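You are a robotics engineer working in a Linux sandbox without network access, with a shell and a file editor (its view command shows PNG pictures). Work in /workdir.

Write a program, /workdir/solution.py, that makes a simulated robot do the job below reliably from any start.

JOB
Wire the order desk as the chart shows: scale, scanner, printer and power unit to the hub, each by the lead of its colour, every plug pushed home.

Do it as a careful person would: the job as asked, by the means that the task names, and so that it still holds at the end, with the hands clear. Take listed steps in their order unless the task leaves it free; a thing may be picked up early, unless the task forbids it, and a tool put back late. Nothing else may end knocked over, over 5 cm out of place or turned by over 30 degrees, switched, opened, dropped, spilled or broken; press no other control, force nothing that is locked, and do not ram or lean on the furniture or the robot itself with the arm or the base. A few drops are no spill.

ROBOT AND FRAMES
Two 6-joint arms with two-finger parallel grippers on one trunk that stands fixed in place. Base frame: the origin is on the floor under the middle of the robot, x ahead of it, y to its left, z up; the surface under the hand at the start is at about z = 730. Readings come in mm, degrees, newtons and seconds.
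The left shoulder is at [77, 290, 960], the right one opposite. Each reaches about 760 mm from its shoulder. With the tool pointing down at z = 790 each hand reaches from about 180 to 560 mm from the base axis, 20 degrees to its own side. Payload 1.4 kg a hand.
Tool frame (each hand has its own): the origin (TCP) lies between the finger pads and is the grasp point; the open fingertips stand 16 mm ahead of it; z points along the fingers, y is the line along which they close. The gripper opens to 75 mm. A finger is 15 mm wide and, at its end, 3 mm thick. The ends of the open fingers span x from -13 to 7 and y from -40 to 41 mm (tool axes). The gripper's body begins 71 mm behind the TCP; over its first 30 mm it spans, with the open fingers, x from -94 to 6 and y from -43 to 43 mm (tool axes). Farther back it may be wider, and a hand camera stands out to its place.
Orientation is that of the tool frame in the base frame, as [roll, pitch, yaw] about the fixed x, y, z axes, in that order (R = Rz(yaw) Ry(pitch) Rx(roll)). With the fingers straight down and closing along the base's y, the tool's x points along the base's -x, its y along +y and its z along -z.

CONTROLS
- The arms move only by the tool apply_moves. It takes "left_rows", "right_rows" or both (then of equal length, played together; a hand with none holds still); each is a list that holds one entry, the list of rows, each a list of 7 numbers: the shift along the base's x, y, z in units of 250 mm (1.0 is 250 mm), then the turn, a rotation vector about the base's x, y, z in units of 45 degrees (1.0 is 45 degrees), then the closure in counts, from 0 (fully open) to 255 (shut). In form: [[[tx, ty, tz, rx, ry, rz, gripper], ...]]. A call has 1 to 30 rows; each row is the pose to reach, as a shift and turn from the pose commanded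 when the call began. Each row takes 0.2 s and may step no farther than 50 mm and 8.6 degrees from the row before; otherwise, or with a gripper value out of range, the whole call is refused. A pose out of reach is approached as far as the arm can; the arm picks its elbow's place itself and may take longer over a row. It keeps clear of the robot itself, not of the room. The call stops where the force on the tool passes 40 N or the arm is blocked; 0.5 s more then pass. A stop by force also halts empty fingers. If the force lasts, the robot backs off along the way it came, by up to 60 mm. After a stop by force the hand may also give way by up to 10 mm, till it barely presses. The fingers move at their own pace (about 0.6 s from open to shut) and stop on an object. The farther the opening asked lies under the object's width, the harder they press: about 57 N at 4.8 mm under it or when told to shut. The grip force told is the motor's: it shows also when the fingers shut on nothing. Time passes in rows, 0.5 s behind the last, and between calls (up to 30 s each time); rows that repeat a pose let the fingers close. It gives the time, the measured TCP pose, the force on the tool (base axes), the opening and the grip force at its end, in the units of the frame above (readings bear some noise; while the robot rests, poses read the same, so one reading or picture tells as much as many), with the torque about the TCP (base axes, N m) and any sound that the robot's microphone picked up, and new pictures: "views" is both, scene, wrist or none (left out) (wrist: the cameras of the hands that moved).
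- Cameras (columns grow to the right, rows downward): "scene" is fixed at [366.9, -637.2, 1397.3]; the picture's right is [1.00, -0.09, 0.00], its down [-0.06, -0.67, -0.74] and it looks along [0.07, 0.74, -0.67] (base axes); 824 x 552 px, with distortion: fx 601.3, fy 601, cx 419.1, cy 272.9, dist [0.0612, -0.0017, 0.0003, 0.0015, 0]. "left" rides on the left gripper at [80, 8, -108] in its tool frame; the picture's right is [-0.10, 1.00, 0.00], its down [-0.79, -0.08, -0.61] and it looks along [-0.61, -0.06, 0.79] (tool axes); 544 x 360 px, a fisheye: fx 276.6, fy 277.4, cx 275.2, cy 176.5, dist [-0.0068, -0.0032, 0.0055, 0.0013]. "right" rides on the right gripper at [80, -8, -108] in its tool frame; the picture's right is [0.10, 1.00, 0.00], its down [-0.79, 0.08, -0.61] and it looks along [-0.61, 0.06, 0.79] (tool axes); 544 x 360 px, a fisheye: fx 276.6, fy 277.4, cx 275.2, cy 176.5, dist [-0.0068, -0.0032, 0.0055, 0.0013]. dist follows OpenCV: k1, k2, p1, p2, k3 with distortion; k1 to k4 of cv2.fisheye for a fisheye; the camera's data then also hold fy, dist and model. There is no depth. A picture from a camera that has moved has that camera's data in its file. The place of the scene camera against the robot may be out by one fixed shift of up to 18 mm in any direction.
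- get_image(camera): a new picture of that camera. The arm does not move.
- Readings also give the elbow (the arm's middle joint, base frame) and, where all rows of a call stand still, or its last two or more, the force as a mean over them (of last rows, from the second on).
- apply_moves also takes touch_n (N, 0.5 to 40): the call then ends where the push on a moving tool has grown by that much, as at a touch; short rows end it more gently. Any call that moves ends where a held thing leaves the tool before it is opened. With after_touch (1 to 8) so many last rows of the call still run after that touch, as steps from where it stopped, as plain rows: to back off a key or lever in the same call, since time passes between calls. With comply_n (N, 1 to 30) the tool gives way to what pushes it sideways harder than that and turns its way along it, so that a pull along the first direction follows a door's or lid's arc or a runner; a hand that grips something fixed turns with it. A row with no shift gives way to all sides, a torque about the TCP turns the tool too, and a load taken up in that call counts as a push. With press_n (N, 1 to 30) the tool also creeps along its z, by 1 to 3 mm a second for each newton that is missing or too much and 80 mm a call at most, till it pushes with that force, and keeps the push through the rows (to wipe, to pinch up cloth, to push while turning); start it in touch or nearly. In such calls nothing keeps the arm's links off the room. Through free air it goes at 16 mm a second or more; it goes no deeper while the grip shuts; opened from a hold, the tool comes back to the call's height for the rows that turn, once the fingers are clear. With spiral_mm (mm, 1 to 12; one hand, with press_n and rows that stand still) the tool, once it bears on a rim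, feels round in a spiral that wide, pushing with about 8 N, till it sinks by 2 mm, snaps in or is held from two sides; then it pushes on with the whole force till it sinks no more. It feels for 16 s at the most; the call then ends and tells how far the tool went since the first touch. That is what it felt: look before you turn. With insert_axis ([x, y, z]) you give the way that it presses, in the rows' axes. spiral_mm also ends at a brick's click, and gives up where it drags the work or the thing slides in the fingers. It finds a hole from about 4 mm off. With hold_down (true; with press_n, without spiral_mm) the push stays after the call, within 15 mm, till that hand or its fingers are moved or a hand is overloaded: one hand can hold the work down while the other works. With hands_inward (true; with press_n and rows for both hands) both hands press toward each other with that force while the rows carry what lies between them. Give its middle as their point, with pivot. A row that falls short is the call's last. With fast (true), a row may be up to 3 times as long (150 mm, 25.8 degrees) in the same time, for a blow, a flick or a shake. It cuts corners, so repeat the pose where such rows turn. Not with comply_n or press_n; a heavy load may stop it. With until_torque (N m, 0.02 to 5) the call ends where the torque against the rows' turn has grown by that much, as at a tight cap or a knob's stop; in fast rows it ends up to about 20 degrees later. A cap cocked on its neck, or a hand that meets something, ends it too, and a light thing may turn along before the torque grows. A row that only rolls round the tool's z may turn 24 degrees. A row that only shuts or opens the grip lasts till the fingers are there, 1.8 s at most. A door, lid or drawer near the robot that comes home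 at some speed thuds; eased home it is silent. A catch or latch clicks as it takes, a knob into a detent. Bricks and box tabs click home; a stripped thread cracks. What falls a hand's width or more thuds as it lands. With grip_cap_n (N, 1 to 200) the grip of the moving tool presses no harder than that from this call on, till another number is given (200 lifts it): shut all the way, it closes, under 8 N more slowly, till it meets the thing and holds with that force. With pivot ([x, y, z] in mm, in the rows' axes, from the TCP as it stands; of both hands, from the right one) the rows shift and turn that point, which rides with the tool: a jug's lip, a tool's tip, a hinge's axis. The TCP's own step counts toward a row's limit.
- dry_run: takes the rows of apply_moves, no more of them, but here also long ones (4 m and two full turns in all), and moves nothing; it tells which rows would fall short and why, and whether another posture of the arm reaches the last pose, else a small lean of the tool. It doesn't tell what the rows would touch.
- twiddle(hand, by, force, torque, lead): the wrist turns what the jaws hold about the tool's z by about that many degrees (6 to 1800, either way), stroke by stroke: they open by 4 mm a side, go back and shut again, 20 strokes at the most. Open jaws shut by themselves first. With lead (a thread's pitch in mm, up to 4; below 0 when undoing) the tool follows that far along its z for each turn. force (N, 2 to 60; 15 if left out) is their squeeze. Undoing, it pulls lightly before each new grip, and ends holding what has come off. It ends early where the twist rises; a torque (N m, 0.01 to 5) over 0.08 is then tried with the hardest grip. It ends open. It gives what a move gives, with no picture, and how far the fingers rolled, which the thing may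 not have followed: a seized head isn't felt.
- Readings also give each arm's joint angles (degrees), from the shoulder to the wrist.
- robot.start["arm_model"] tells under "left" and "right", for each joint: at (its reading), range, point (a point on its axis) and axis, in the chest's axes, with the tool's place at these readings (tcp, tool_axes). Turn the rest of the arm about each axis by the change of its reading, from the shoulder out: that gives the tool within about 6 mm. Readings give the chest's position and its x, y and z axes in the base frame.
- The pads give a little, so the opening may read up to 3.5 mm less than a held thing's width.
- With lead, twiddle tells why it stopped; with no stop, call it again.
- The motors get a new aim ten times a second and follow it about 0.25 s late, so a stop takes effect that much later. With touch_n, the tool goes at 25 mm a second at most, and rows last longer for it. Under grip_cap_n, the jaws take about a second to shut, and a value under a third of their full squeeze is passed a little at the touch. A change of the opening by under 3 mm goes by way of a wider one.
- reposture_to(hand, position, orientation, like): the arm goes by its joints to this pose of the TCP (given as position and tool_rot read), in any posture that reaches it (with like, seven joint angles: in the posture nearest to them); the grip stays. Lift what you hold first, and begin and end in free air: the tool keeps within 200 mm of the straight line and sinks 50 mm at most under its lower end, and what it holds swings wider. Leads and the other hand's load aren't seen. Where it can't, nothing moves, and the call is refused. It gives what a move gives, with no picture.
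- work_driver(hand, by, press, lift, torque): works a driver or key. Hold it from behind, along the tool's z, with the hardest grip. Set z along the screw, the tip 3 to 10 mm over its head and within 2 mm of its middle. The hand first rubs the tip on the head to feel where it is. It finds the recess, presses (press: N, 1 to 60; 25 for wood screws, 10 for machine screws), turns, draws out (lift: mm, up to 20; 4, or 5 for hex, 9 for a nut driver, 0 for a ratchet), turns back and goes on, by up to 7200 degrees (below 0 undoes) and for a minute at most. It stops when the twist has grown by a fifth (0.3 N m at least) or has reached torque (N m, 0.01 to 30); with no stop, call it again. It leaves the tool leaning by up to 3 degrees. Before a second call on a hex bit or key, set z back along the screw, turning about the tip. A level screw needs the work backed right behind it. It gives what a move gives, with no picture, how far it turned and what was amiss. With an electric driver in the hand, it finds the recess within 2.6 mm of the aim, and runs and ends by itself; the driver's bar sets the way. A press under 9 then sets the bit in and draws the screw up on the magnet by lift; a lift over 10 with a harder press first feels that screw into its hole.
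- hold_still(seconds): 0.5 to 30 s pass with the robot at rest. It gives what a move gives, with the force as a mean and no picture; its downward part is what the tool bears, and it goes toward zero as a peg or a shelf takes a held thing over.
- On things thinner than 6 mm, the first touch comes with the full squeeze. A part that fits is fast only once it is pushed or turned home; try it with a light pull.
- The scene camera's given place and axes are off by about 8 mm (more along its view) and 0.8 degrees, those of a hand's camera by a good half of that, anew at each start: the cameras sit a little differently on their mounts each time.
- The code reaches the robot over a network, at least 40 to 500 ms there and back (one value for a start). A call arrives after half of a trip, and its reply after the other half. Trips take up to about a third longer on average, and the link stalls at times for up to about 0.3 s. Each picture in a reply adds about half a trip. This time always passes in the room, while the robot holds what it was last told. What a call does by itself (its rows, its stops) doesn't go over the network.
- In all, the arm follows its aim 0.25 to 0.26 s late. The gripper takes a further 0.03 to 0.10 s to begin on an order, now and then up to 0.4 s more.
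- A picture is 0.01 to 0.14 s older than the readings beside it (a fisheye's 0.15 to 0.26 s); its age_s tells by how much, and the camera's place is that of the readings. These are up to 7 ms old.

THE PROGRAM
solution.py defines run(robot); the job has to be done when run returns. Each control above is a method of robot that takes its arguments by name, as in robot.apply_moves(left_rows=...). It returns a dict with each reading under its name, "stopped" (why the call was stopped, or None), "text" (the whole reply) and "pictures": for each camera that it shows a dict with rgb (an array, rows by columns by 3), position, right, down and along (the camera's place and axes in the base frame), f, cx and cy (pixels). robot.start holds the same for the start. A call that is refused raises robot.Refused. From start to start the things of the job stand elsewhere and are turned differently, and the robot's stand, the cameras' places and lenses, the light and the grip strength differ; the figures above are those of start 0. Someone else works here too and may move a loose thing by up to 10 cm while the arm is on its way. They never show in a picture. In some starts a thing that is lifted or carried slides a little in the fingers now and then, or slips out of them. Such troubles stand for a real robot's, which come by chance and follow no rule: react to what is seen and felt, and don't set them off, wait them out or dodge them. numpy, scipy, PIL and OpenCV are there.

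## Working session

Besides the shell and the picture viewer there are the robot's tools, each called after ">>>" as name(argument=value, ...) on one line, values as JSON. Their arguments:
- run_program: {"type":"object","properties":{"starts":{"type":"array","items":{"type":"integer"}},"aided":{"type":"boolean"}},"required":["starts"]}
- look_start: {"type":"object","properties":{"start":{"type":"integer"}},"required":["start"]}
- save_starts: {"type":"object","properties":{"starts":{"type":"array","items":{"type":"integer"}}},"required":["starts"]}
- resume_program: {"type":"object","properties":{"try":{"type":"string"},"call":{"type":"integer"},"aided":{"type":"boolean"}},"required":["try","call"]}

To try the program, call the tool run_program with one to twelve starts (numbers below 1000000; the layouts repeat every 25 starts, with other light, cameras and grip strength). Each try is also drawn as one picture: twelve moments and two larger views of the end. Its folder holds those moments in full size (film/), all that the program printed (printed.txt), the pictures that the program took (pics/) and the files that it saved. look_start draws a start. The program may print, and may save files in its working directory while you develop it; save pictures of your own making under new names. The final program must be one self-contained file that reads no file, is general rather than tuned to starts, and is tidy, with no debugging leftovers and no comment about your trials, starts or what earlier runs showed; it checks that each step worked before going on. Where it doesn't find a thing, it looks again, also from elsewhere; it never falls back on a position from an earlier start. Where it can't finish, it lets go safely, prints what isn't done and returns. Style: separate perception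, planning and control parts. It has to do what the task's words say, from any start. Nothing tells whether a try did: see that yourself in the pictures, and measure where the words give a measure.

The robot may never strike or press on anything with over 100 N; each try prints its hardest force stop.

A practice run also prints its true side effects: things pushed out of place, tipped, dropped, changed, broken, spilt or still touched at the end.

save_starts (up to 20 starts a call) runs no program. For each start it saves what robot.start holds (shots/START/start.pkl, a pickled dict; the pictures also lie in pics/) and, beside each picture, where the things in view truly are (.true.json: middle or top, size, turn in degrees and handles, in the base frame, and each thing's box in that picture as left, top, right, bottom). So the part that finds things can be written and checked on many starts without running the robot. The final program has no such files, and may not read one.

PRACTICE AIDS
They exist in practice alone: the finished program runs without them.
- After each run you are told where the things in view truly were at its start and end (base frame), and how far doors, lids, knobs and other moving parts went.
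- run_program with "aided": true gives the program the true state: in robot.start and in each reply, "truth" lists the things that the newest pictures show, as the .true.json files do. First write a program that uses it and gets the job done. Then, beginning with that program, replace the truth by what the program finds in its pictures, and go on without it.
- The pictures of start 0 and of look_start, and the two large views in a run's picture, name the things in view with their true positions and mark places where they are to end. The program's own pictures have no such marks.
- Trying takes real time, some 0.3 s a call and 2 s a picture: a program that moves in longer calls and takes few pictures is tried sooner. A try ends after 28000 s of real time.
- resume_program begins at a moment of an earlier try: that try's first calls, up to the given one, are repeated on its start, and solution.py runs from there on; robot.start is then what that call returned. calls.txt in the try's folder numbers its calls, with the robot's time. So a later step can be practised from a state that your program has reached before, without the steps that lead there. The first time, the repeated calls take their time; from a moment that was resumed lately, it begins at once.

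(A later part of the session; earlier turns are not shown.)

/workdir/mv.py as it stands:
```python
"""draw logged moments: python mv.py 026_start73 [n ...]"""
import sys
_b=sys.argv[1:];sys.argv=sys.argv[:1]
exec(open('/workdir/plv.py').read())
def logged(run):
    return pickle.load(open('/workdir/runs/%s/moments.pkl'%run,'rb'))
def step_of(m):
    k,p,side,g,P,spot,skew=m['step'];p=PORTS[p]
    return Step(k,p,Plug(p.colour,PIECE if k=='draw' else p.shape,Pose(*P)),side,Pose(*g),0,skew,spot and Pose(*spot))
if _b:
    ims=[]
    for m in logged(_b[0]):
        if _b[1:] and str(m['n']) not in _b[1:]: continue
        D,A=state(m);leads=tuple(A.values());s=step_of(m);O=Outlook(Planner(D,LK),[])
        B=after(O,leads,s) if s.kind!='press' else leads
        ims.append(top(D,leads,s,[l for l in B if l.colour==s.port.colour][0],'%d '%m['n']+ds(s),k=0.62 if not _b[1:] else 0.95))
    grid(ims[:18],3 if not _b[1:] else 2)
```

>>> run_program(starts=[227,229,230,231,234,236,239,240,243,244,246,247])

```text
start 227: the program ran to its end; ended at 561 s after 303 calls; force stops 0; side effects: none; picture: runs/040_start227/film.png
truly, at the start (base frame, mm): red lead middle [310.0, -3.0, 733.0]; red plug middle [404.0, -24.0, 736.0], turned -125.0 degrees; red plug middle [361.0, -82.0, 735.0], turned -125.0 degrees; yellow lead middle [275.0, 203.0, 732.0]; yellow plug middle [396.0, 254.0, 734.0], turned -109.0 degrees; yellow plug middle [338.0, 87.0, 735.0], turned -109.0 degrees; blue lead middle [253.0, -359.0, 732.0]; blue plug middle [363.0, -434.0, 736.0], turned -83.0 degrees; blue plug middle [341.0, -259.0, 736.0], turned -83.0 degrees; white lead middle [285.0, -198.0, 733.0]; white plug middle [377.0, -216.0, 736.0], turned -78.0 degrees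; white plug middle [363.0, -146.0, 736.0], turned -78.0 degrees; slip printer middle [545.0, -360.0, 794.0], turned -91.0 degrees; postal scale middle [591.0, 190.0, 768.0], turned -89.0 degrees
truly, at the end (base frame, mm): red lead middle [386.0, 3.0, 754.0]; red plug middle [473.0, 41.0, 770.0], turned -90.0 degrees; red plug middle [470.0, -31.0, 770.0], turned -90.0 degrees; yellow lead middle [385.0, 27.0, 755.0]; yellow plug middle [487.0, 124.0, 770.0], turned -89.0 degrees; yellow plug middle [470.0, -77.0, 770.0], turned -90.0 degrees; blue lead middle [364.0, -212.0, 748.0]; blue plug middle [447.0, -309.0, 770.0], turned -91.0 degrees; blue plug middle [472.0, -123.0, 770.0], turned -90.0 degrees; white lead middle [385.0, -204.0, 758.0]; white plug middle [471.0, -241.0, 770.0], turned -90.0 degrees; white plug middle [471.0, -169.0, 770.0], turned -90.0 degrees; slip printer middle [547.0, -357.0, 794.0], turned -93.0 degrees; postal scale middle [591.0, 190.0, 768.0], turned -89.0 degrees
Setback with the blue lead's plug in the hub: the plug has slid in the fingers.
All eight plugs are home.

start 229: the program ran to its end; ended at 532 s after 304 calls; force stops 0; side effects: none; picture: runs/040_start229/film.png
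truly, at the start (base frame, mm): red lead middle [337.0, 201.0, 733.0]; red plug middle [432.0, 208.0, 736.0], turned -108.0 degrees; red plug middle [408.0, 140.0, 735.0], turned -108.0 degrees; yellow lead middle [350.0, 362.0, 732.0]; yellow plug middle [442.0, 455.0, 734.0], turned -87.0 degrees; yellow plug middle [452.0, 279.0, 735.0], turned -87.0 degrees; blue lead middle [262.0, -57.0, 732.0]; blue plug middle [366.0, -140.0, 736.0], turned -87.0 degrees; blue plug middle [358.0, 36.0, 736.0], turned -87.0 degrees; white lead middle [401.0, -8.0, 733.0]; white plug middle [492.0, -30.0, 736.0], turned -82.0 degrees; white plug middle [482.0, 41.0, 736.0], turned -82.0 degrees; postal scale middle [622.0, 407.0, 768.0], turned -61.0 degrees
truly, at the end (base frame, mm): red lead middle [436.0, 204.0, 753.0]; red plug middle [523.0, 241.0, 770.0], turned -90.0 degrees; red plug middle [520.0, 169.0, 770.0], turned -90.0 degrees; yellow lead middle [446.0, 219.0, 756.0]; yellow plug middle [558.0, 326.0, 770.0], turned -69.0 degrees; yellow plug middle [521.0, 123.0, 770.0], turned -90.0 degrees; blue lead middle [451.0, -17.0, 749.0]; blue plug middle [571.0, -115.0, 769.0], turned -106.0 degrees; blue plug middle [522.0, 77.0, 770.0], turned -90.0 degrees; white lead middle [435.0, -6.0, 758.0]; white plug middle [521.0, -41.0, 770.0], turned -90.0 degrees; white plug middle [521.0, 31.0, 770.0], turned -90.0 degrees; postal scale middle [634.0, 423.0, 768.0], turned -69.0 degrees; slip printer middle [657.0, -185.0, 794.0], turned -106.0 degrees
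All eight plugs are home.

start 230: the program ran to its end; ended at 545 s after 323 calls; force stops 0; side effects: none; picture: runs/040_start230/film.png
truly, at the start (base frame, mm): red lead middle [329.0, 176.0, 733.0]; red plug middle [412.0, 224.0, 736.0], turned -82.0 degrees; red plug middle [420.0, 152.0, 735.0], turned -82.0 degrees; yellow lead middle [327.0, 325.0, 732.0]; yellow plug middle [393.0, 439.0, 734.0], turned -73.0 degrees; yellow plug middle [447.0, 271.0, 735.0], turned -73.0 degrees; blue lead middle [322.0, -173.0, 732.0]; blue plug middle [448.0, -217.0, 736.0], turned -68.0 degrees; blue plug middle [384.0, -59.0, 736.0], turned -73.0 degrees; white lead middle [402.0, 3.0, 733.0]; white plug middle [481.0, -49.0, 736.0], turned -102.0 degrees; white plug middle [494.0, 22.0, 736.0], turned -100.0 degrees; postal scale middle [671.0, 380.0, 768.0], turned -87.0 degrees; slip printer middle [631.0, -185.0, 794.0], turned -107.0 degrees
truly, at the end (base frame, mm): red lead middle [436.0, 204.0, 753.0]; red plug middle [523.0, 241.0, 770.0], turned -90.0 degrees; red plug middle [520.0, 169.0, 770.0], turned -90.0 degrees; yellow lead middle [453.0, 228.0, 757.0]; yellow plug middle [571.0, 318.0, 770.0], turned -90.0 degrees; yellow plug middle [520.0, 123.0, 770.0], turned -90.0 degrees; blue lead middle [436.0, -12.0, 753.0]; blue plug middle [546.0, -113.0, 770.0], turned -107.0 degrees; blue plug middle [522.0, 77.0, 770.0], turned -90.0 degrees; white lead middle [436.0, -5.0, 752.0]; white plug middle [521.0, -41.0, 770.0], turned -91.0 degrees; white plug middle [521.0, 31.0, 770.0], turned -91.0 degrees; slip printer middle [631.0, -185.0, 794.0], turned -107.0 degrees; postal scale middle [676.0, 383.0, 768.0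], turned -90.0 degrees
All eight plugs are home.

start 231: the program ran to its end; ended at 472 s after 322 calls; force stops 0; side effects: none; picture: runs/040_start231/film.png
truly, at the start (base frame, mm): red lead middle [300.0, -63.0, 733.0]; red plug middle [381.0, -13.0, 736.0], turned -80.0 degrees; red plug middle [391.0, -85.0, 735.0], turned -80.0 degrees; yellow lead middle [309.0, 114.0, 732.0]; yellow plug middle [383.0, 223.0, 734.0], turned -76.0 degrees; yellow plug middle [425.0, 52.0, 735.0], turned -76.0 degrees; blue lead middle [266.0, -301.0, 732.0]; blue plug middle [333.0, -416.0, 736.0], turned -108.0 degrees; blue plug middle [388.0, -249.0, 736.0], turned -108.0 degrees; white lead middle [270.0, -165.0, 733.0]; white plug middle [357.0, -202.0, 736.0], turned -90.0 degrees; white plug middle [357.0, -130.0, 736.0], turned -90.0 degrees; postal scale middle [558.0, 176.0, 768.0], turned -90.0 degrees; slip printer middle [567.0, -372.0, 794.0], turned -98.0 degrees
truly, at the end (base frame, mm): red lead middle [385.0, 4.0, 758.0]; red plug middle [473.0, 41.0, 770.0], turned -89.0 degrees; red plug middle [470.0, -31.0, 770.0], turned -90.0 degrees; yellow lead middle [368.0, 15.0, 749.0]; yellow plug middle [452.0, 113.0, 770.0], turned -90.0 degrees; yellow plug middle [470.0, -77.0, 770.0], turned -90.0 degrees; blue lead middle [375.0, -214.0, 753.0]; blue plug middle [473.0, -314.0, 770.0], turned -98.0 degrees; blue plug middle [472.0, -123.0, 770.0], turned -90.0 degrees; white lead middle [386.0, -204.0, 754.0]; white plug middle [471.0, -241.0, 770.0], turned -90.0 degrees; white plug middle [471.0, -169.0, 770.0], turned -90.0 degrees; postal scale middle [558.0, 176.0, 768.0], turned -90.0 degrees; slip printer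 middle [568.0, -372.0, 794.0], turned -98.0 degrees
Setback with the blue lead's plug in the printer: stopped in row 8 (right hand): the held thing left the tool; the commanded pose is now the measured one.
Setback with the red lead's plug in the scanner: the plug sits badly in the fingers.
All eight plugs are home.

start 234: the program ran to its end; ended at 427 s after 297 calls; force stops 0; side effects: none; picture: runs/040_start234/film.png
truly, at the start (base frame, mm): red lead middle [372.0, 10.0, 733.0]; red plug middle [452.0, 63.0, 736.0], turned -78.0 degrees; red plug middle [464.0, -7.0, 735.0], turned -78.0 degrees; yellow lead middle [272.0, 95.0, 733.0]; yellow plug middle [353.0, 197.0, 734.0], turned -81.0 degrees; yellow plug middle [384.0, 23.0, 736.0], turned -81.0 degrees; blue lead middle [370.0, -386.0, 732.0]; blue plug middle [502.0, -409.0, 736.0], turned -59.0 degrees; blue plug middle [410.0, -259.0, 736.0], turned -59.0 degrees; white lead middle [368.0, -100.0, 733.0]; white plug middle [455.0, -133.0, 736.0], turned -88.0 degrees; white plug middle [453.0, -61.0, 736.0], turned -88.0 degrees; postal scale middle [595.0, 224.0, 768.0], turned -90.0 degrees
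truly, at the end (base frame, mm): red lead middle [435.0, 54.0, 757.0]; red plug middle [523.0, 91.0, 770.0], turned -90.0 degrees; red plug middle [520.0, 19.0, 770.0], turned -90.0 degrees; yellow lead middle [412.0, 62.0, 749.0]; yellow plug middle [490.0, 160.0, 770.0], turned -90.0 degrees; yellow plug middle [520.0, -27.0, 770.0], turned -90.0 degrees; blue lead middle [442.0, -182.0, 756.0]; blue plug middle [551.0, -275.0, 770.0], turned -84.0 degrees; blue plug middle [522.0, -73.0, 770.0], turned -90.0 degrees; white lead middle [436.0, -154.0, 754.0]; white plug middle [521.0, -191.0, 770.0], turned -90.0 degrees; white plug middle [521.0, -119.0, 770.0], turned -90.0 degrees; postal scale middle [596.0, 224.0, 768.0], turned -90.0 degrees; slip printer middle [658.0, -308.0, 794.0], turned -84.0 degrees
Setback with the blue lead's plug in the hub: the plug has slid in the fingers.
Setback with the white lead's plug in the power: the plug sits badly in the fingers.
All eight plugs are home.

start 236: the program ran to its end; ended at 510 s after 304 calls; force stops 2, the hardest at 40 N; side effects: none; picture: runs/040_start236/film.png
truly, at the start (base frame, mm): red lead middle [284.0, 51.0, 733.0]; red plug middle [375.0, 78.0, 736.0], turned -96.0 degrees; red plug middle [366.0, 6.0, 735.0], turned -96.0 degrees; yellow lead middle [327.0, 300.0, 732.0]; yellow plug middle [418.0, 395.0, 734.0], turned -86.0 degrees; yellow plug middle [432.0, 219.0, 735.0], turned -86.0 degrees; blue lead middle [243.0, -229.0, 733.0]; blue plug middle [352.0, -307.0, 736.0], turned -84.0 degrees; blue plug middle [333.0, -131.0, 736.0], turned -84.0 degrees; white lead middle [343.0, -134.0, 733.0]; white plug middle [437.0, -133.0, 736.0], turned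 -67.0 degrees; white plug middle [409.0, -67.0, 736.0], turned -67.0 degrees; slip printer middle [554.0, -268.0, 794.0], turned -101.0 degrees; postal scale middle [592.0, 306.0, 768.0], turned -74.0 degrees
truly, at the end (base frame, mm): red lead middle [387.0, 104.0, 750.0]; red plug middle [473.0, 141.0, 769.0], turned -90.0 degrees; red plug middle [470.0, 69.0, 769.0], turned -90.0 degrees; yellow lead middle [399.0, 129.0, 754.0]; yellow plug middle [511.0, 233.0, 769.0], turned -80.0 degrees; yellow plug middle [471.0, 23.0, 770.0], turned -90.0 degrees; blue lead middle [369.0, -107.0, 748.0]; blue plug middle [461.0, -206.0, 770.0], turned -100.0 degrees; blue plug middle [472.0, -23.0, 770.0], turned -89.0 degrees; white lead middle [385.0, -104.0, 759.0]; white plug middle [471.0, -141.0, 770.0], turned -91.0 degrees; white plug middle [471.0, -69.0, 770.0], turned -90.0 degrees; slip printer middle [554.0, -268.0, 794.0], turned -101.0 degrees; postal scale middle [604.0, 314.0, 768.0], turned -80.0 degrees
Setback with the yellow lead's plug in the hub: the plug sits badly in the fingers.
All eight plugs are home.

start 239: the program ran to its end; ended at 405 s after 262 calls; force stops 0; side effects: none; picture: runs/040_start239/film.png
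truly, at the start (base frame, mm): red lead middle [301.0, 50.0, 733.0]; red plug middle [392.0, 80.0, 736.0], turned -94.0 degrees; red plug middle [385.0, 8.0, 735.0], turned -94.0 degrees; yellow lead middle [283.0, 213.0, 732.0]; yellow plug middle [369.0, 312.0, 734.0], turned -83.0 degrees; yellow plug middle [390.0, 137.0, 735.0], turned -83.0 degrees; blue lead middle [305.0, -254.0, 732.0]; blue plug middle [374.0, -368.0, 736.0], turned -108.0 degrees; blue plug middle [428.0, -200.0, 736.0], turned -108.0 degrees; white lead middle [321.0, -110.0, 733.0]; white plug middle [415.0, -113.0, 736.0], turned -70.0 degrees; white plug middle [390.0, -46.0, 736.0], turned -70.0 degrees; slip printer middle [554.0, -330.0, 794.0], turned -99.0 degrees; postal scale middle [557.0, 223.0, 768.0], turned -91.0 degrees
truly, at the end (base frame, mm): red lead middle [385.0, 54.0, 758.0]; red plug middle [473.0, 90.0, 770.0], turned -89.0 degrees; red plug middle [470.0, 19.0, 770.0], turned -90.0 degrees; yellow lead middle [367.0, 64.0, 748.0]; yellow plug middle [450.0, 161.0, 770.0], turned -90.0 degrees; yellow plug middle [470.0, -27.0, 770.0], turned -90.0 degrees; blue lead middle [370.0, -165.0, 749.0]; blue plug middle [459.0, -271.0, 770.0], turned -99.0 degrees; blue plug middle [472.0, -73.0, 770.0], turned -90.0 degrees; white lead middle [385.0, -153.0, 758.0]; white plug middle [471.0, -191.0, 770.0], turned -90.0 degrees; white plug middle [471.0, -119.0, 770.0], turned -90.0 degrees; slip printer middle [554.0, -330.0, 794.0], turned -99.0 degrees; postal scale middle [557.0, 223.0, 768.0], turned -91.0 degrees
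All eight plugs are home.

start 240: the program ran to its end; ended at 396 s after 273 calls; force stops 0; side effects: none; picture: runs/040_start240/film.png
truly, at the start (base frame, mm): red lead middle [370.0, 97.0, 733.0]; red plug middle [470.0, 94.0, 736.0], turned -120.0 degrees; red plug middle [432.0, 33.0, 735.0], turned -120.0 degrees; yellow lead middle [304.0, 258.0, 732.0]; yellow plug middle [423.0, 313.0, 734.0], turned -107.0 degrees; yellow plug middle [372.0, 145.0, 735.0], turned -107.0 degrees; blue lead middle [339.0, -200.0, 732.0]; blue plug middle [399.0, -319.0, 736.0], turned -112.0 degrees; blue plug middle [465.0, -155.0, 736.0], turned -112.0 degrees; white lead middle [370.0, -40.0, 733.0]; white plug middle [438.0, -105.0, 736.0], turned -111.0 degrees; white plug middle [464.0, -38.0, 736.0], turned -111.0 degrees; slip printer middle [618.0, -260.0, 794.0], turned -93.0 degrees; postal scale middle [607.0, 272.0, 768.0], turned -90.0 degrees
truly, at the end (base frame, mm): red lead middle [436.0, 93.0, 760.0]; red plug middle [523.0, 141.0, 770.0], turned -89.0 degrees; red plug middle [521.0, 69.0, 770.0], turned -90.0 degrees; yellow lead middle [417.0, 113.0, 748.0]; yellow plug middle [501.0, 209.0, 769.0], turned -90.0 degrees; yellow plug middle [521.0, 23.0, 770.0], turned -90.0 degrees; blue lead middle [423.0, -114.0, 752.0]; blue plug middle [518.0, -210.0, 770.0], turned -93.0 degrees; blue plug middle [523.0, -23.0, 770.0], turned -90.0 degrees; white lead middle [436.0, -106.0, 754.0]; white plug middle [521.0, -141.0, 770.0], turned -90.0 degrees; white plug middle [521.0, -69.0, 770.0], turned -90.0 degrees; postal scale middle [607.0, 272.0, 768.0], turned -90.0 degrees; slip printer middle [618.0, -260.0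, 794.0], turned -93.0 degrees
All eight plugs are home.

start 243: the program ran to its end; ended at 436 s after 269 calls; force stops 0; side effects: none; picture: runs/040_start243/film.png
truly, at the start (base frame, mm): red lead middle [395.0, 8.0, 733.0]; red plug middle [462.0, 76.0, 736.0], turned -66.0 degrees; red plug middle [489.0, 9.0, 735.0], turned -66.0 degrees; yellow lead middle [339.0, 250.0, 732.0]; yellow plug middle [464.0, 290.0, 734.0], turned -114.0 degrees; yellow plug middle [393.0, 129.0, 735.0], turned -114.0 degrees; blue lead middle [280.0, -219.0, 733.0]; blue plug middle [393.0, -289.0, 736.0], turned -80.0 degrees; blue plug middle [364.0, -114.0, 736.0], turned -80.0 degrees; white lead middle [380.0, -101.0, 733.0]; white plug middle [463.0, -145.0, 736.0], turned -95.0 degrees; white plug middle [470.0, -74.0, 736.0], turned -95.0 degrees; slip printer middle [607.0, -342.0, 794.0], turned -108.0 degrees; postal scale middle [623.0, 238.0, 768.0], turned -86.0 degrees
truly, at the end (base frame, mm): red lead middle [436.0, 53.0, 753.0]; red plug middle [523.0, 91.0, 769.0], turned -90.0 degrees; red plug middle [520.0, 19.0, 770.0], turned -90.0 degrees; yellow lead middle [427.0, 68.0, 753.0]; yellow plug middle [523.0, 166.0, 770.0], turned -86.0 degrees; yellow plug middle [520.0, -27.0, 770.0], turned -90.0 degrees; blue lead middle [427.0, -161.0, 749.0]; blue plug middle [523.0, -269.0, 770.0], turned -108.0 degrees; blue plug middle [522.0, -73.0, 770.0], turned -90.0 degrees; white lead middle [435.0, -153.0, 757.0]; white plug middle [521.0, -191.0, 770.0], turned -91.0 degrees; white plug middle [521.0, -119.0, 770.0], turned -90.0 degrees; slip printer middle [607.0, -342.0, 794.0], turned -108.0 degrees; postal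 scale middle [623.0, 238.0, 768.0], turned -86.0 degrees
All eight plugs are home.

start 244: the program ran to its end; ended at 469 s after 263 calls; force stops 0; side effects: none; picture: runs/040_start244/film.png
truly, at the start (base frame, mm): red lead middle [282.0, 23.0, 733.0]; red plug middle [362.0, 76.0, 736.0], turned -78.0 degrees; red plug middle [374.0, 6.0, 735.0], turned -78.0 degrees; yellow lead middle [298.0, 214.0, 732.0]; yellow plug middle [383.0, 314.0, 734.0], turned -83.0 degrees; yellow plug middle [406.0, 140.0, 735.0], turned -83.0 degrees; blue lead middle [325.0, -303.0, 732.0]; blue plug middle [432.0, -382.0, 736.0], turned -85.0 degrees; blue plug middle [417.0, -207.0, 736.0], turned -85.0 degrees; white lead middle [363.0, -108.0, 733.0]; white plug middle [448.0, -148.0, 736.0], turned -93.0 degrees; white plug middle [451.0, -77.0, 736.0], turned -93.0 degrees; slip printer middle [573.0, -330.0, 794.0], turned -97.0 degrees; postal scale middle [557.0, 242.0, 768.0], turned -87.0 degrees
truly, at the end (base frame, mm): red lead middle [386.0, 53.0, 753.0]; red plug middle [473.0, 90.0, 770.0], turned -89.0 degrees; red plug middle [470.0, 18.0, 770.0], turned -90.0 degrees; yellow lead middle [369.0, 70.0, 753.0]; yellow plug middle [454.0, 173.0, 770.0], turned -87.0 degrees; yellow plug middle [470.0, -27.0, 770.0], turned -90.0 degrees; blue lead middle [379.0, -170.0, 748.0]; blue plug middle [476.0, -274.0, 770.0], turned -97.0 degrees; blue plug middle [472.0, -73.0, 770.0], turned -90.0 degrees; white lead middle [385.0, -154.0, 759.0]; white plug middle [471.0, -191.0, 770.0], turned -90.0 degrees; white plug middle [471.0, -119.0, 770.0], turned -90.0 degrees; postal scale middle [557.0, 242.0, 768.0], turned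 -87.0 degrees; slip printer middle [573.0, -330.0, 794.0], turned -97.0 degrees
All eight plugs are home.

start 246: the program ran to its end; ended at 571 s after 341 calls; force stops 0; side effects: none; picture: runs/040_start246/film.png
truly, at the start (base frame, mm): red lead middle [321.0, 79.0, 733.0]; red plug middle [402.0, 131.0, 736.0], turned -79.0 degrees; red plug middle [413.0, 60.0, 735.0], turned -79.0 degrees; yellow lead middle [354.0, 257.0, 732.0]; yellow plug middle [433.0, 362.0, 734.0], turned -79.0 degrees; yellow plug middle [468.0, 190.0, 735.0], turned -79.0 degrees; blue lead middle [319.0, -220.0, 732.0]; blue plug middle [447.0, -256.0, 736.0], turned -64.0 degrees; blue plug middle [371.0, -98.0, 736.0], turned -64.0 degrees; white lead middle [382.0, -8.0, 733.0]; white plug middle [467.0, -48.0, 736.0], turned -93.0 degrees; white plug middle [470.0, 23.0, 736.0], turned -93.0 degrees; slip printer middle [626.0, -204.0, 794.0], turned -86.0 degrees
truly, at the end (base frame, mm): red lead middle [436.0, 154.0, 754.0]; red plug middle [523.0, 191.0, 770.0], turned -90.0 degrees; red plug middle [521.0, 119.0, 770.0], turned -90.0 degrees; yellow lead middle [441.0, 174.0, 756.0]; yellow plug middle [549.0, 268.0, 770.0], turned -88.0 degrees; yellow plug middle [520.0, 73.0, 770.0], turned -90.0 degrees; blue lead middle [425.0, -73.0, 753.0]; blue plug middle [521.0, -167.0, 770.0], turned -86.0 degrees; blue plug middle [523.0, 27.0, 770.0], turned -90.0 degrees; white lead middle [436.0, -54.0, 754.0]; white plug middle [521.0, -91.0, 770.0], turned -90.0 degrees; white plug middle [521.0, -19.0, 770.0], turned -90.0 degrees; slip printer middle [626.0, -204.0, 794.0], turned -86.0 degrees; postal scale middle [652.0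, 336.0, 768.0], turned -88.0 degrees
Setback with the yellow lead's plug in the scale: the plug has slid in the fingers.
All eight plugs are home.

start 247: the program ran to its end; ended at 503 s after 287 calls; force stops 0; side effects: none; picture: runs/040_start247/film.png
truly, at the start (base frame, mm): red lead middle [333.0, 58.0, 733.0]; red plug middle [428.0, 46.0, 736.0], turned -119.0 degrees; red plug middle [391.0, -15.0, 735.0], turned -119.0 degrees; yellow lead middle [254.0, 195.0, 732.0]; yellow plug middle [339.0, 295.0, 734.0], turned -83.0 degrees; yellow plug middle [363.0, 120.0, 735.0], turned -83.0 degrees; blue lead middle [300.0, -328.0, 732.0]; blue plug middle [427.0, -369.0, 736.0], turned -67.0 degrees; blue plug middle [357.0, -207.0, 736.0], turned -67.0 degrees; white lead middle [279.0, -89.0, 733.0]; white plug middle [351.0, -149.0, 736.0], turned -108.0 degrees; white plug middle [373.0, -81.0, 736.0], turned -108.0 degrees; slip printer middle [573.0, -329.0, 794.0], turned -97.0 degrees; postal scale middle [579.0, 231.0, 768.0], turned -94.0 degrees
truly, at the end (base frame, mm): red lead middle [386.0, 53.0, 753.0]; red plug middle [473.0, 90.0, 770.0], turned -89.0 degrees; red plug middle [470.0, 19.0, 770.0], turned -90.0 degrees; yellow lead middle [378.0, 76.0, 753.0]; yellow plug middle [470.0, 174.0, 770.0], turned -94.0 degrees; yellow plug middle [470.0, -27.0, 770.0], turned -90.0 degrees; blue lead middle [378.0, -170.0, 753.0]; blue plug middle [476.0, -273.0, 769.0], turned -97.0 degrees; blue plug middle [472.0, -73.0, 770.0], turned -90.0 degrees; white lead middle [386.0, -154.0, 754.0]; white plug middle [471.0, -191.0, 770.0], turned -90.0 degrees; white plug middle [471.0, -119.0, 770.0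], turned -90.0 degrees; slip printer middle [573.0, -329.0, 794.0], turned -97.0 degrees; postal scale middle [580.0, 231.0, 768.0], turned -94.0 degrees
Setback with the red lead's plug in the hub: the plug sits badly in the fingers.
All eight plugs are home.
```

```bash
cd /workdir && cp solution.py final_040.py && rm -rf src_040 && cp -r src src_040 && cat runs/040_start236/printed.txt && grep -n "40 N\|stopped" runs/040_start236/calls.txt | head
```

```text
Setback with the yellow lead's plug in the hub: the plug sits badly in the fingers.
All eight plugs are home.
```

View /workdir/runs/040_start236/film.png

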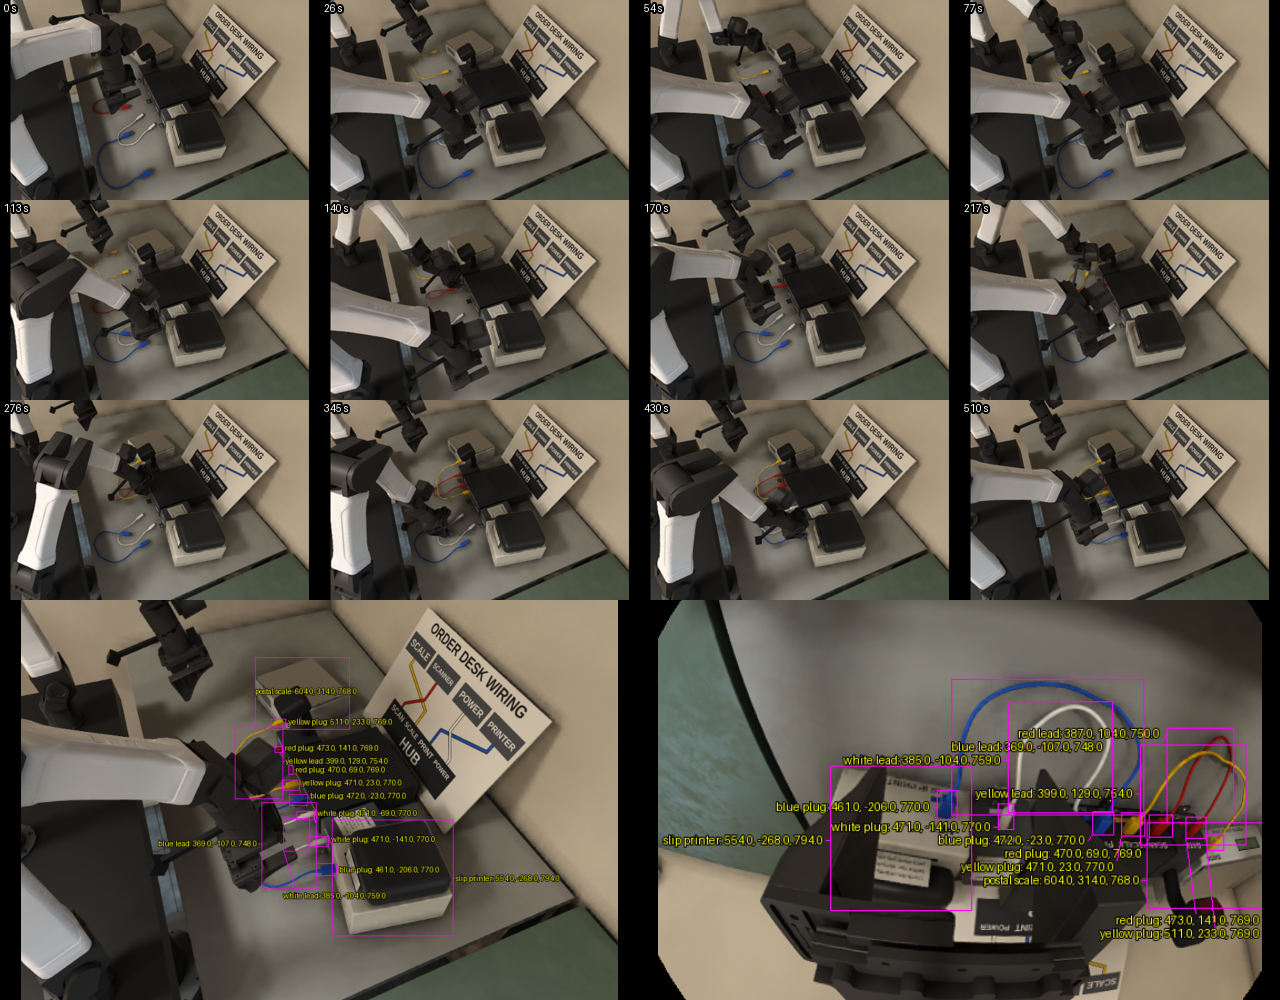

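```bash
cd /workdir && cat /tmp/t11.py; cat /tmp/t13.py | head -80; cat lay.py | head -60
```

```text
import sys
_c=sys.argv[1:];__name__='x'
exec(open('/workdir/pl.py').read());LOUD=False
M=pickle.load(open('/workdir/first.pkl','rb'))
for L in (sorted(M)[int(_c[0])::2] if len(_c)==1 else map(int,_c[1:])):
    D,A=state(M[L]);print('L%d'%L,play(D,tuple(A.values()),20),flush=True)
import sys
_c=sys.argv[1:];sys.argv=sys.argv[:1]
exec(open('/workdir/mv.py').read())
M=pickle.load(open('/workdir/first.pkl','rb'));ims=[]
for a in _c:
    D,A=state(M[int(a)]);leads=tuple(A.values());hist=[];P=Planner(D,LK);out=[];row=[]
    for k in range(16):
        O=Outlook(P,hist);LOUD=False
        if not O.work(leads): break
        s=O.next_step(leads);B=after(O,leads,s);out.append(ds(s)+'(%.1f)'%s.cost)
        if s.kind!='plug' or s.cost>2.5: row.append(top(D,leads,s,[l for l in B if l.colour==s.port.colour][0],'L%s '%a+ds(s)+' %.1f'%s.cost,k=0.55))
        hist.append(s);leads=B
    print(a,' '.join(out));ims+=row
grid(ims[:18],3)
import json,glob,numpy as np
for s in range(25):
    T={}
    for f in glob.glob(f'shots/{s}/pics/*.true.json'):
        for t in json.load(open(f))['things']:
            T[(t['name'],tuple(t['centre']))]=t
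    line=f'{s:2d} '
    for c in('yellow','red','white','blue'):
        ps=sorted([t for t in T.values() if t['name']==c+' plug'],key=lambda t:-t['centre'][1])
        line+=c[0].upper()+':'+' '.join('(%d,%d,%d|%d|%d)'%(*t['centre'][:2],t['centre'][2]-730,(t['yaw']+90+180)%360-180,t['size'][2]) for t in ps)+' '
    for n in('postal scale','slip printer'):
        for t in T.values():
            if t['name']==n: line+=' %s(%d,%d|%d)'%(n[:2],*t['centre'][:2],t['yaw']+90)
    print(line)
```

```bash
cd /workdir && cat src/i_lead.py src/f_desk.py
```

```text
# ======================================================================================
# Planning: what a lead does when it is moved
# ======================================================================================

class Chain:
    """A lead seen from above, as a springy chain that rubs on the desk. Its first and last links are the plugs."""

    LINKS = 14
    RUB, PLUG_RUB = 7.2e-6, 2.9e-3

    def __init__(self, lead):
        self.lead, self.plugs = lead, list(lead.ends.values())
        self.nodes = np.vstack([self.plugs[0].pose.p, lead.curve[::len(lead.curve) // 12], self.plugs[1].pose.p])[:, :2]
        links = np.diff(self.nodes, axis=0)
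        self.lengths, self.yaws = np.linalg.norm(links, axis=1), np.unwrap(np.arctan2(links[:, 1], links[:, 0]))
        self.rest = REST_BENDS[lead.colour] * np.sign(self.yaws[-1] - self.yaws[0] + 0.5)
        self.stiffness = np.r_[2, np.ones(11), 2] * 240 / LEAD_LENGTH[lead.colour]
        self.rub = np.r_[np.array([0.6, 0.4]) * self.PLUG_RUB, self.RUB * self.lengths[2:-1], np.array([0.4, 0.6]) * self.PLUG_RUB]
        self.seated = {link for link, plug in zip((0, self.LINKS - 1), self.plugs) if plug.raised}

    def settle(self, held):
        """Finds the new rest, with the links in `held` at their given nodes and the seated plugs where they are."""
        wanted, pinned = self.nodes.copy(), np.zeros(len(self.nodes), bool)
        for link in self.seated | held.keys():
            wanted[link:link + 2], pinned[link:link + 2] = held.get(link, self.nodes[link:link + 2]), True
        x = np.r_[self.nodes[0], self.yaws]
        bend, behind = np.diff(np.eye(len(x))[2:], axis=0), np.tri(self.LINKS + 1, self.LINKS, -1)
        springs = bend.T * self.stiffness
        for softness in (100.0, *[4.0] * 8):
            self.yaws, links = x[2:], self.lengths * np.stack([np.cos(x[2:]), np.sin(x[2:])])
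            self.nodes = x[:2] + behind @ links.T
            miss = self.nodes - wanted
            weights = np.tile(np.where(pinned, 0.1, self.rub / np.sqrt((miss ** 2).sum(1) + softness)), 2)
            jacobian = np.hstack([np.repeat(np.eye(2), len(miss), 0), np.vstack([-behind * links[1], behind * links[0]])])
            x = x - np.linalg.solve(springs @ bend + jacobian.T * weights @ jacobian,
                                    springs @ (bend @ x - self.rest) + jacobian.T @ (weights * miss.T.ravel()))

    def take(self, link, *frames):
        """Moves a link along with a frame, from the first of its poses to the last, and lets go of it."""
        held = frames[0].into(np.column_stack([self.nodes[link:link + 2], [frames[0].p[2]] * 2]))
        for start, goal in zip(frames, frames[1:]):
            for pose in between(start, goal, 35, 30):
                self.settle({link: pose.out(held)[:, :2]})
        self.seated = self.seated | {link} if is_raised(frames[-1]) else self.seated - {link}
        self.settle({})
        return self.outcome()

    def outcome(self):
        heights, plugs, run = np.full(len(self.nodes), LEAD_RADIUS), [], run_along(self.nodes)
        for link, plug, (shoulder, boot) in zip((0, self.LINKS - 1), self.plugs, (self.nodes[:2], self.nodes[:-3:-1])):
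            pose = lying(plug.shape, shoulder - unit(shoulder - boot) * plug.shape.length / 2, yaw_of(shoulder - boot))
            if link in self.seated:
                pose.p[2] = DESK_Z + SOCKET_HEIGHT
                heights = np.maximum(heights, sag(run - run[max(link, 1)]))
            moved = np.linalg.norm(pose.p - plug.pose.p)
            plugs.append(replace(plug, pose=pose, doubt=min(2 + 0.3 * moved, 10), score=max(plug.score, min(moved / 40, 0.8))))
        return Lead(plugs, np.column_stack([self.nodes, DESK_Z + heights])[1:-1], self.lead.dips)


def with_plug_at(lead, port, goal):
    """A lead as it will lie once a port's plug has been put into a socket or laid down at a spot."""
    goals = [goal @ Pose(None, [-50, 0, 0]), goal] if is_raised(goal) else [goal]
    return Chain(lead).take((Chain.LINKS - 1) * ENDS[lead.colour].index(port), level(lead.ends[port]), *goals)


def with_piece_at(lead, link, piece, goal):
    """A lead as it will lie once a piece of it has been drawn to a goal."""
    return Chain(lead).take(link, piece.pose, goal)


def pieces_of(lead, port):
    """The links behind a port's plug where the bare lead lies low, each with likenesses of a plug lying there either way."""
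    curve, pieces = lead.curve[::len(lead.curve) // 12], {}
    for link in range(2, 8) if port == ENDS[lead.colour][0] else range(11, 5, -1):
        start, end = curve[link - 1], curve[link]
        if max(start[2], end[2]) < DESK_Z + 12:
            pieces[link] = [Plug(lead.colour, PIECE, lying(PIECE, (start + end) / 2, yaw_of(way))) for way in (end - start, start - end)]
    return pieces


def is_taut(lead, point):
    """Whether a lead that is held at a point pulls on a plug that is in its socket."""
    run = lead.run_to(point)
    return any(plug.raised and np.linalg.norm(plug.tip - point) > 0.8 * lead.run_from(port, run) for port, plug in lead.ends.items())


def clash(lead, points, doubt=0.0, spared=None):
    """A cost, up to 15, for how much things with these points would bear on a lead as they come down.

    The stretch of the lead round the point `spared` does not count.
    """
    near = np.linalg.norm(lead.points - points.mean(0), axis=1) < 110
    if spared is not None:
        near &= np.abs(lead.run - lead.run_to(spared)) > 45
    if not near.any():
        return 0.0
    radius, top = lead.radius[near, None], lead.points[near, 2:] + lead.radius[near, None]
    apart = np.linalg.norm(lead.points[near, None, :2] - points[:, :2], axis=-1) - radius
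    spread = np.hypot(5.0 if lead.foreseen else 2.5, doubt)
    hit = 1 / (1 + np.exp(np.minimum(1.7 * (apart - 2.5) / spread, 30)))
    depth = np.clip((top - points[:, 2]) / np.minimum(top - DESK_Z, 25), 0, 1)
    stiffness = np.interp(lead.from_socket[near], [45, 75, 115, 170], [15, 10.5, 8.5, 7])
    return float((np.maximum(stiffness, 11 * (radius[:, 0] > LEAD_RADIUS)) * (hit * depth).max(1)).max())


def snag(lead, held, goal, other):
    """A cost for lifting a lead's plug, or a piece of it, and carrying it to a goal while another lead lies over this one.

    It is worst if that other lead is hooked and taken along: if it lies over the very thing that is taken, if the hand
    passes over it (but to undo a crossing), or if the two end up linked like a chain, each over the other once.
    """
    start = lead.run_to(held.middle)
    lifted = covered = over = under = 0.0
    for mine, theirs, sense in crossings(lead.points, other.points) * [Lead.SPACING, Lead.SPACING, 1]:
        known = [(abs(run - mine), chance) for colour, run, chance in lead.dips if colour == other.colour and abs(run - mine) < 50]
        chance = min(known)[1] if known else float(other.foreseen or other.at(theirs)[2] > DESK_Z + 10)
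        lifted = max(lifted, chance * np.interp(abs(mine - start), [55, 115, 205], [1, 0.6, 0.15]))
        covered = max(covered, chance * np.interp(abs(mine - start), [20, 40], [1, 0]))
        over, under = over + sense * (1 - chance), under + sense * chance
    passes = crossings(np.array([held.middle, goal.out([-50 * is_raised(goal), 0, 0]), goal.p]), other.points)[:, 2]
    over_after = over + passes.sum() * (held.shape is not PIECE) * np.sign(start - lead.run[-1] / 2)
    hooks = len(passes) > 0 and abs(over_after) > abs(over) - 0.3
    return max(lifted * (10 if hooks else 2.5 if other.loose_ports else 0.5), 10 * covered, 14 * min(-over_after * under, 1))


# ======================================================================================
# Perception: the map of the desk
# ======================================================================================

def tints(view):
    """For each colour of lead, a picture of how strongly a pixel shows it (about 0 to 1)."""
    if view.tints is None:
        rays = view.lens.rays[::6, ::6] @ view.camera.R.T
        reach = (DESK_Z - view.camera.p[2]) / np.minimum(rays[..., 2], -1e-3)
        ground = view.camera.p + rays * reach[..., None]
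        on_desk = ((ground[..., 0] > 230) & (ground[..., 0] < 480) & (np.abs(ground[..., 1]) < 380)
                   & ~view.hidden[::6, ::6])
        coarse = view.rgb[::6, ::6]
        grey = np.median(coarse[on_desk if on_desk.sum() > 100 else view.lens.usable[::6, ::6]], axis=0)
        r, g, b = np.moveaxis(view.rgb / grey, -1, 0)
        floor = np.maximum(np.maximum(r, g), b) + 0.15
        view.balanced = view.rgb / grey
        view.tints = {"red": (r - np.maximum(g, b) - np.abs(g - b)) / floor,
                      "yellow": (np.minimum(r, g) - b - 0.5 * np.abs(r - g)) / floor,
                      "blue": (b - r - 0.5 * np.maximum(g - b, 0)) / floor,
                      "white": np.minimum(np.minimum(r, g), b) - 1.0}
    return view.tints


def strip_blobs(view, colour):
    """Pixels of the flat blobs of a colour that may be a socket's strip."""
    mask = ((tints(view)[colour] > 0.25) & ~view.hidden).astype(np.uint8)
    _, _, stats, centres = cv2.connectedComponentsWithStats(mask)
    return [centre for (_, _, w, h, area), centre in zip(stats[1:], centres[1:])
            if 20 < area < 1500 and 9 < w < 90 and w > 1.2 * h and area > 0.3 * w * h]


def guess_front(view, front):
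    """Likely places of a front, best first, from the strips of its colours and the print round them."""
    seen = view.dark if front.pale else view.bright
    seen = cv2.GaussianBlur(seen, (0, 0), 0.7)
    ink = np.minimum(seen - cv2.blur(cv2.erode(seen, np.ones((15, 15))), (15, 15)), 50) * ~view.hidden
    grain, slack = 1.25, 3
    wanted = cv2.resize(front.ink, None, fx=PRINT_GRAIN / grain, fy=PRINT_GRAIN / grain, interpolation=cv2.INTER_AREA)
    wanted = cv2.GaussianBlur(wanted, (0, 0), 0.8)
    lefts = front.left - grain * (np.arange(-slack, wanted.shape[1] + slack) + 0.5)
    ups = PRINT_TOP - grain * (np.arange(-slack, wanted.shape[0] + slack) + 0.5)
    spots = on_front(np.stack(np.meshgrid(lefts, ups), -1))
    guesses = []
    for colour, left in front.sockets.items():
        for pixel in strip_blobs(view, colour) if colour != "white" else ():
            best = (0.0, None)
            for lift in (np.arange(-4, 5, 2) if view.located else np.arange(-24, 25, 3)):
                strip = view.on_level(pixel, DESK_Z + STRIP_HEIGHT + lift)
                if not (350 < strip[0] < 720 and abs(strip[1]) < 520):
                    continue
                for yaw in (np.arange(-36, 37, 4) if front.pale else np.arange(-9, 10, 3)):
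                    R = heading(yaw)
                    pose = Pose(R, strip - R @ [0, left, STRIP_HEIGHT])
                    likeness = cv2.matchTemplate(sample(ink, view.pixel(pose.out(spots))), wanted, cv2.TM_CCOEFF_NORMED)
                    if likeness.max() > best[0]:
                        best = (likeness.max(), np.array([pose.p[0], pose.p[1], yaw]))
            if best[0] > 0.4:
                guesses.append(best)
    return [place for _, place in sorted(guesses, key=lambda guess: -guess[0])]


class Desk:
    """The fronts' places (x, y, yaw) with their joint covariance, refined by every picture."""

    def __init__(self):
        self.names = []
        self.places = np.zeros((0, 3))
        self.covariance = np.zeros((0, 0))
        self.seated = set()

    def copy(self):
        other = Desk()
        other.seated = self.seated
        other.names, other.places, other.covariance = list(self.names), self.places.copy(), self.covariance.copy()
        return other

    def pose(self, name):
        return front_pose(self.places[self.names.index(name)])

    def knows(self, port):
        return FRONTS[port.device].body in self.names

    def socket(self, port):
        """Frame of a socket's mouth, x pointing into it; also the pose of a plug that is home in it."""
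        front = FRONTS[port.device]
        return self.pose(front.body) @ Pose(None, [-RIM, front.sockets[port.colour], SOCKET_HEIGHT])

    def distances(self, points):
        """How far each of some points is from the devices; below zero within one."""
        least = np.inf
        for name in self.names:
            local = self.pose(name).into(points)
            for low, high in BOXES[name]:
                beyond = np.maximum(low - local, local - high)
                least = np.minimum(least, np.linalg.norm(np.maximum(beyond, 0), axis=1) + np.minimum(beyond.max(1), 0))
        return least

    def clearance(self, points):
        return np.min(self.distances(points))

    def mask_seated(self, view):
        canvas = np.zeros(view.hidden.shape, np.uint8)
        for port in filter(self.knows, self.seated):
            draw_plug(canvas, view, port.shape, self.socket(port))
        view.covered = view.hidden | (canvas > 0)

    def boxes(self):
        """The corners of each box of the known devices."""
        return [self.pose(name).out(box(*corners)) for name in self.names for corners in BOXES[name]]

    def add(self, name, place):
        self.names.append(name)
        self.places = np.vstack([self.places, place])
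        self.covariance = np.pad(self.covariance, (0, 3))
        self.covariance[-3:, -3:] = np.diag([15.0, 15.0, 5.0]) ** 2

    def forget(self, name):
        index = self.names.index(name)
        keep = np.arange(len(self.covariance)) // 3 != index
        self.covariance = self.covariance[np.ix_(keep, keep)]
        self.places = np.delete(self.places, index, 0)
        del self.names[index]

    def loosen(self, name, shift, swing):
        """Allows for a device having slid a little. The bank is screwed down."""
        if name != "bank":
            index = 3 * self.names.index(name) + np.arange(3)
            self.covariance[index, index] += np.array([shift, shift, swing]) ** 2

    def locate(self, view, doubt):
        """Moves view.camera to where the print says it was; `doubt` is its (degrees, mm) beforehand."""
        if not self.names:
            return False
        guess, pivot = view.camera, view.tool.p
        size = 6 + self.places.size
        information = np.zeros((size, size))
        information[:6, :6] = np.diag(1 / np.repeat(doubt, 3) ** 2)
        information[6:, 6:] = np.linalg.inv(self.covariance + np.diag(np.tile([0.05, 0.05, 0.02], len(self.names)) ** 2))
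        mean = np.r_[np.zeros(6), self.places.ravel()]
        x, covariance, matches = mean, None, {}

        def misses(x, name):
            spots, pixels, weights = matches[name]
            index = 6 + 3 * self.names.index(FRONTS[name].body)
            points = guess.nudged(x[:6], pivot).into(front_pose(x[index:index + 3]).out(on_front(spots)))
            return np.einsum("nij,nj->ni", weights, view.lens.pixel(points) - pixels)

        for reach in (26 if doubt[0] > 1.0 else 12, 8, 3, 2):
            view.camera = guess.nudged(x[:6], pivot)
            self.mask_seated(view)
            places = dict(zip(self.names, x[6:].reshape(-1, 3)))
            matches = {name: match_front(view, front, front_pose(places[front.body]), reach)
                       for name, front in FRONTS.items() if front.body in places}
            matches = {name: match for name, match in matches.items() if match is not None}
            if sum(len(match[0]) for match in matches.values()) < 5:
                view.camera = guess
                return False
            for scale in ((30.0, 8.0, 3.0) if reach > 6 else (2.0,)):
                x, covariance = least_squares(lambda x: np.vstack([misses(x, name) for name in matches]),
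                                              x, information, mean, 3, scale)
        good = {name: int((np.linalg.norm(misses(x, name), axis=1) < 3).sum()) for name in matches}
        if sum(good.values()) < 7:
            view.camera = guess
            return False
        view.camera, view.located, view.good = guess.nudged(x[:6], pivot), True, good
        self.places, self.covariance = x[6:].reshape(-1, 3), covariance[6:, 6:]
        return True

    def discover(self, view, doubt):
        """Adds the fronts that a picture shows and the map lacks, or has at a place that they have left."""
        for name, front in BODIES.items():
            if name in self.names and (name == "bank" or not view.located or view.good.get(name, 0) >= 4):
                continue
            for place in guess_front(view, front)[:2]:
                trial, before = self.copy(), dict(vars(view))
                if name in trial.names:
                    trial.forget(name)
                trial.add(name, place)
                if trial.locate(view, (1.1, 3.0) if view.located else doubt) \
                        and view.good.get(front.name, 0) >= min(0.65 * len(front.patches), 10 if front.pale else 16):
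                    vars(self).update(vars(trial))
                    break
                vars(view).update(before)
```

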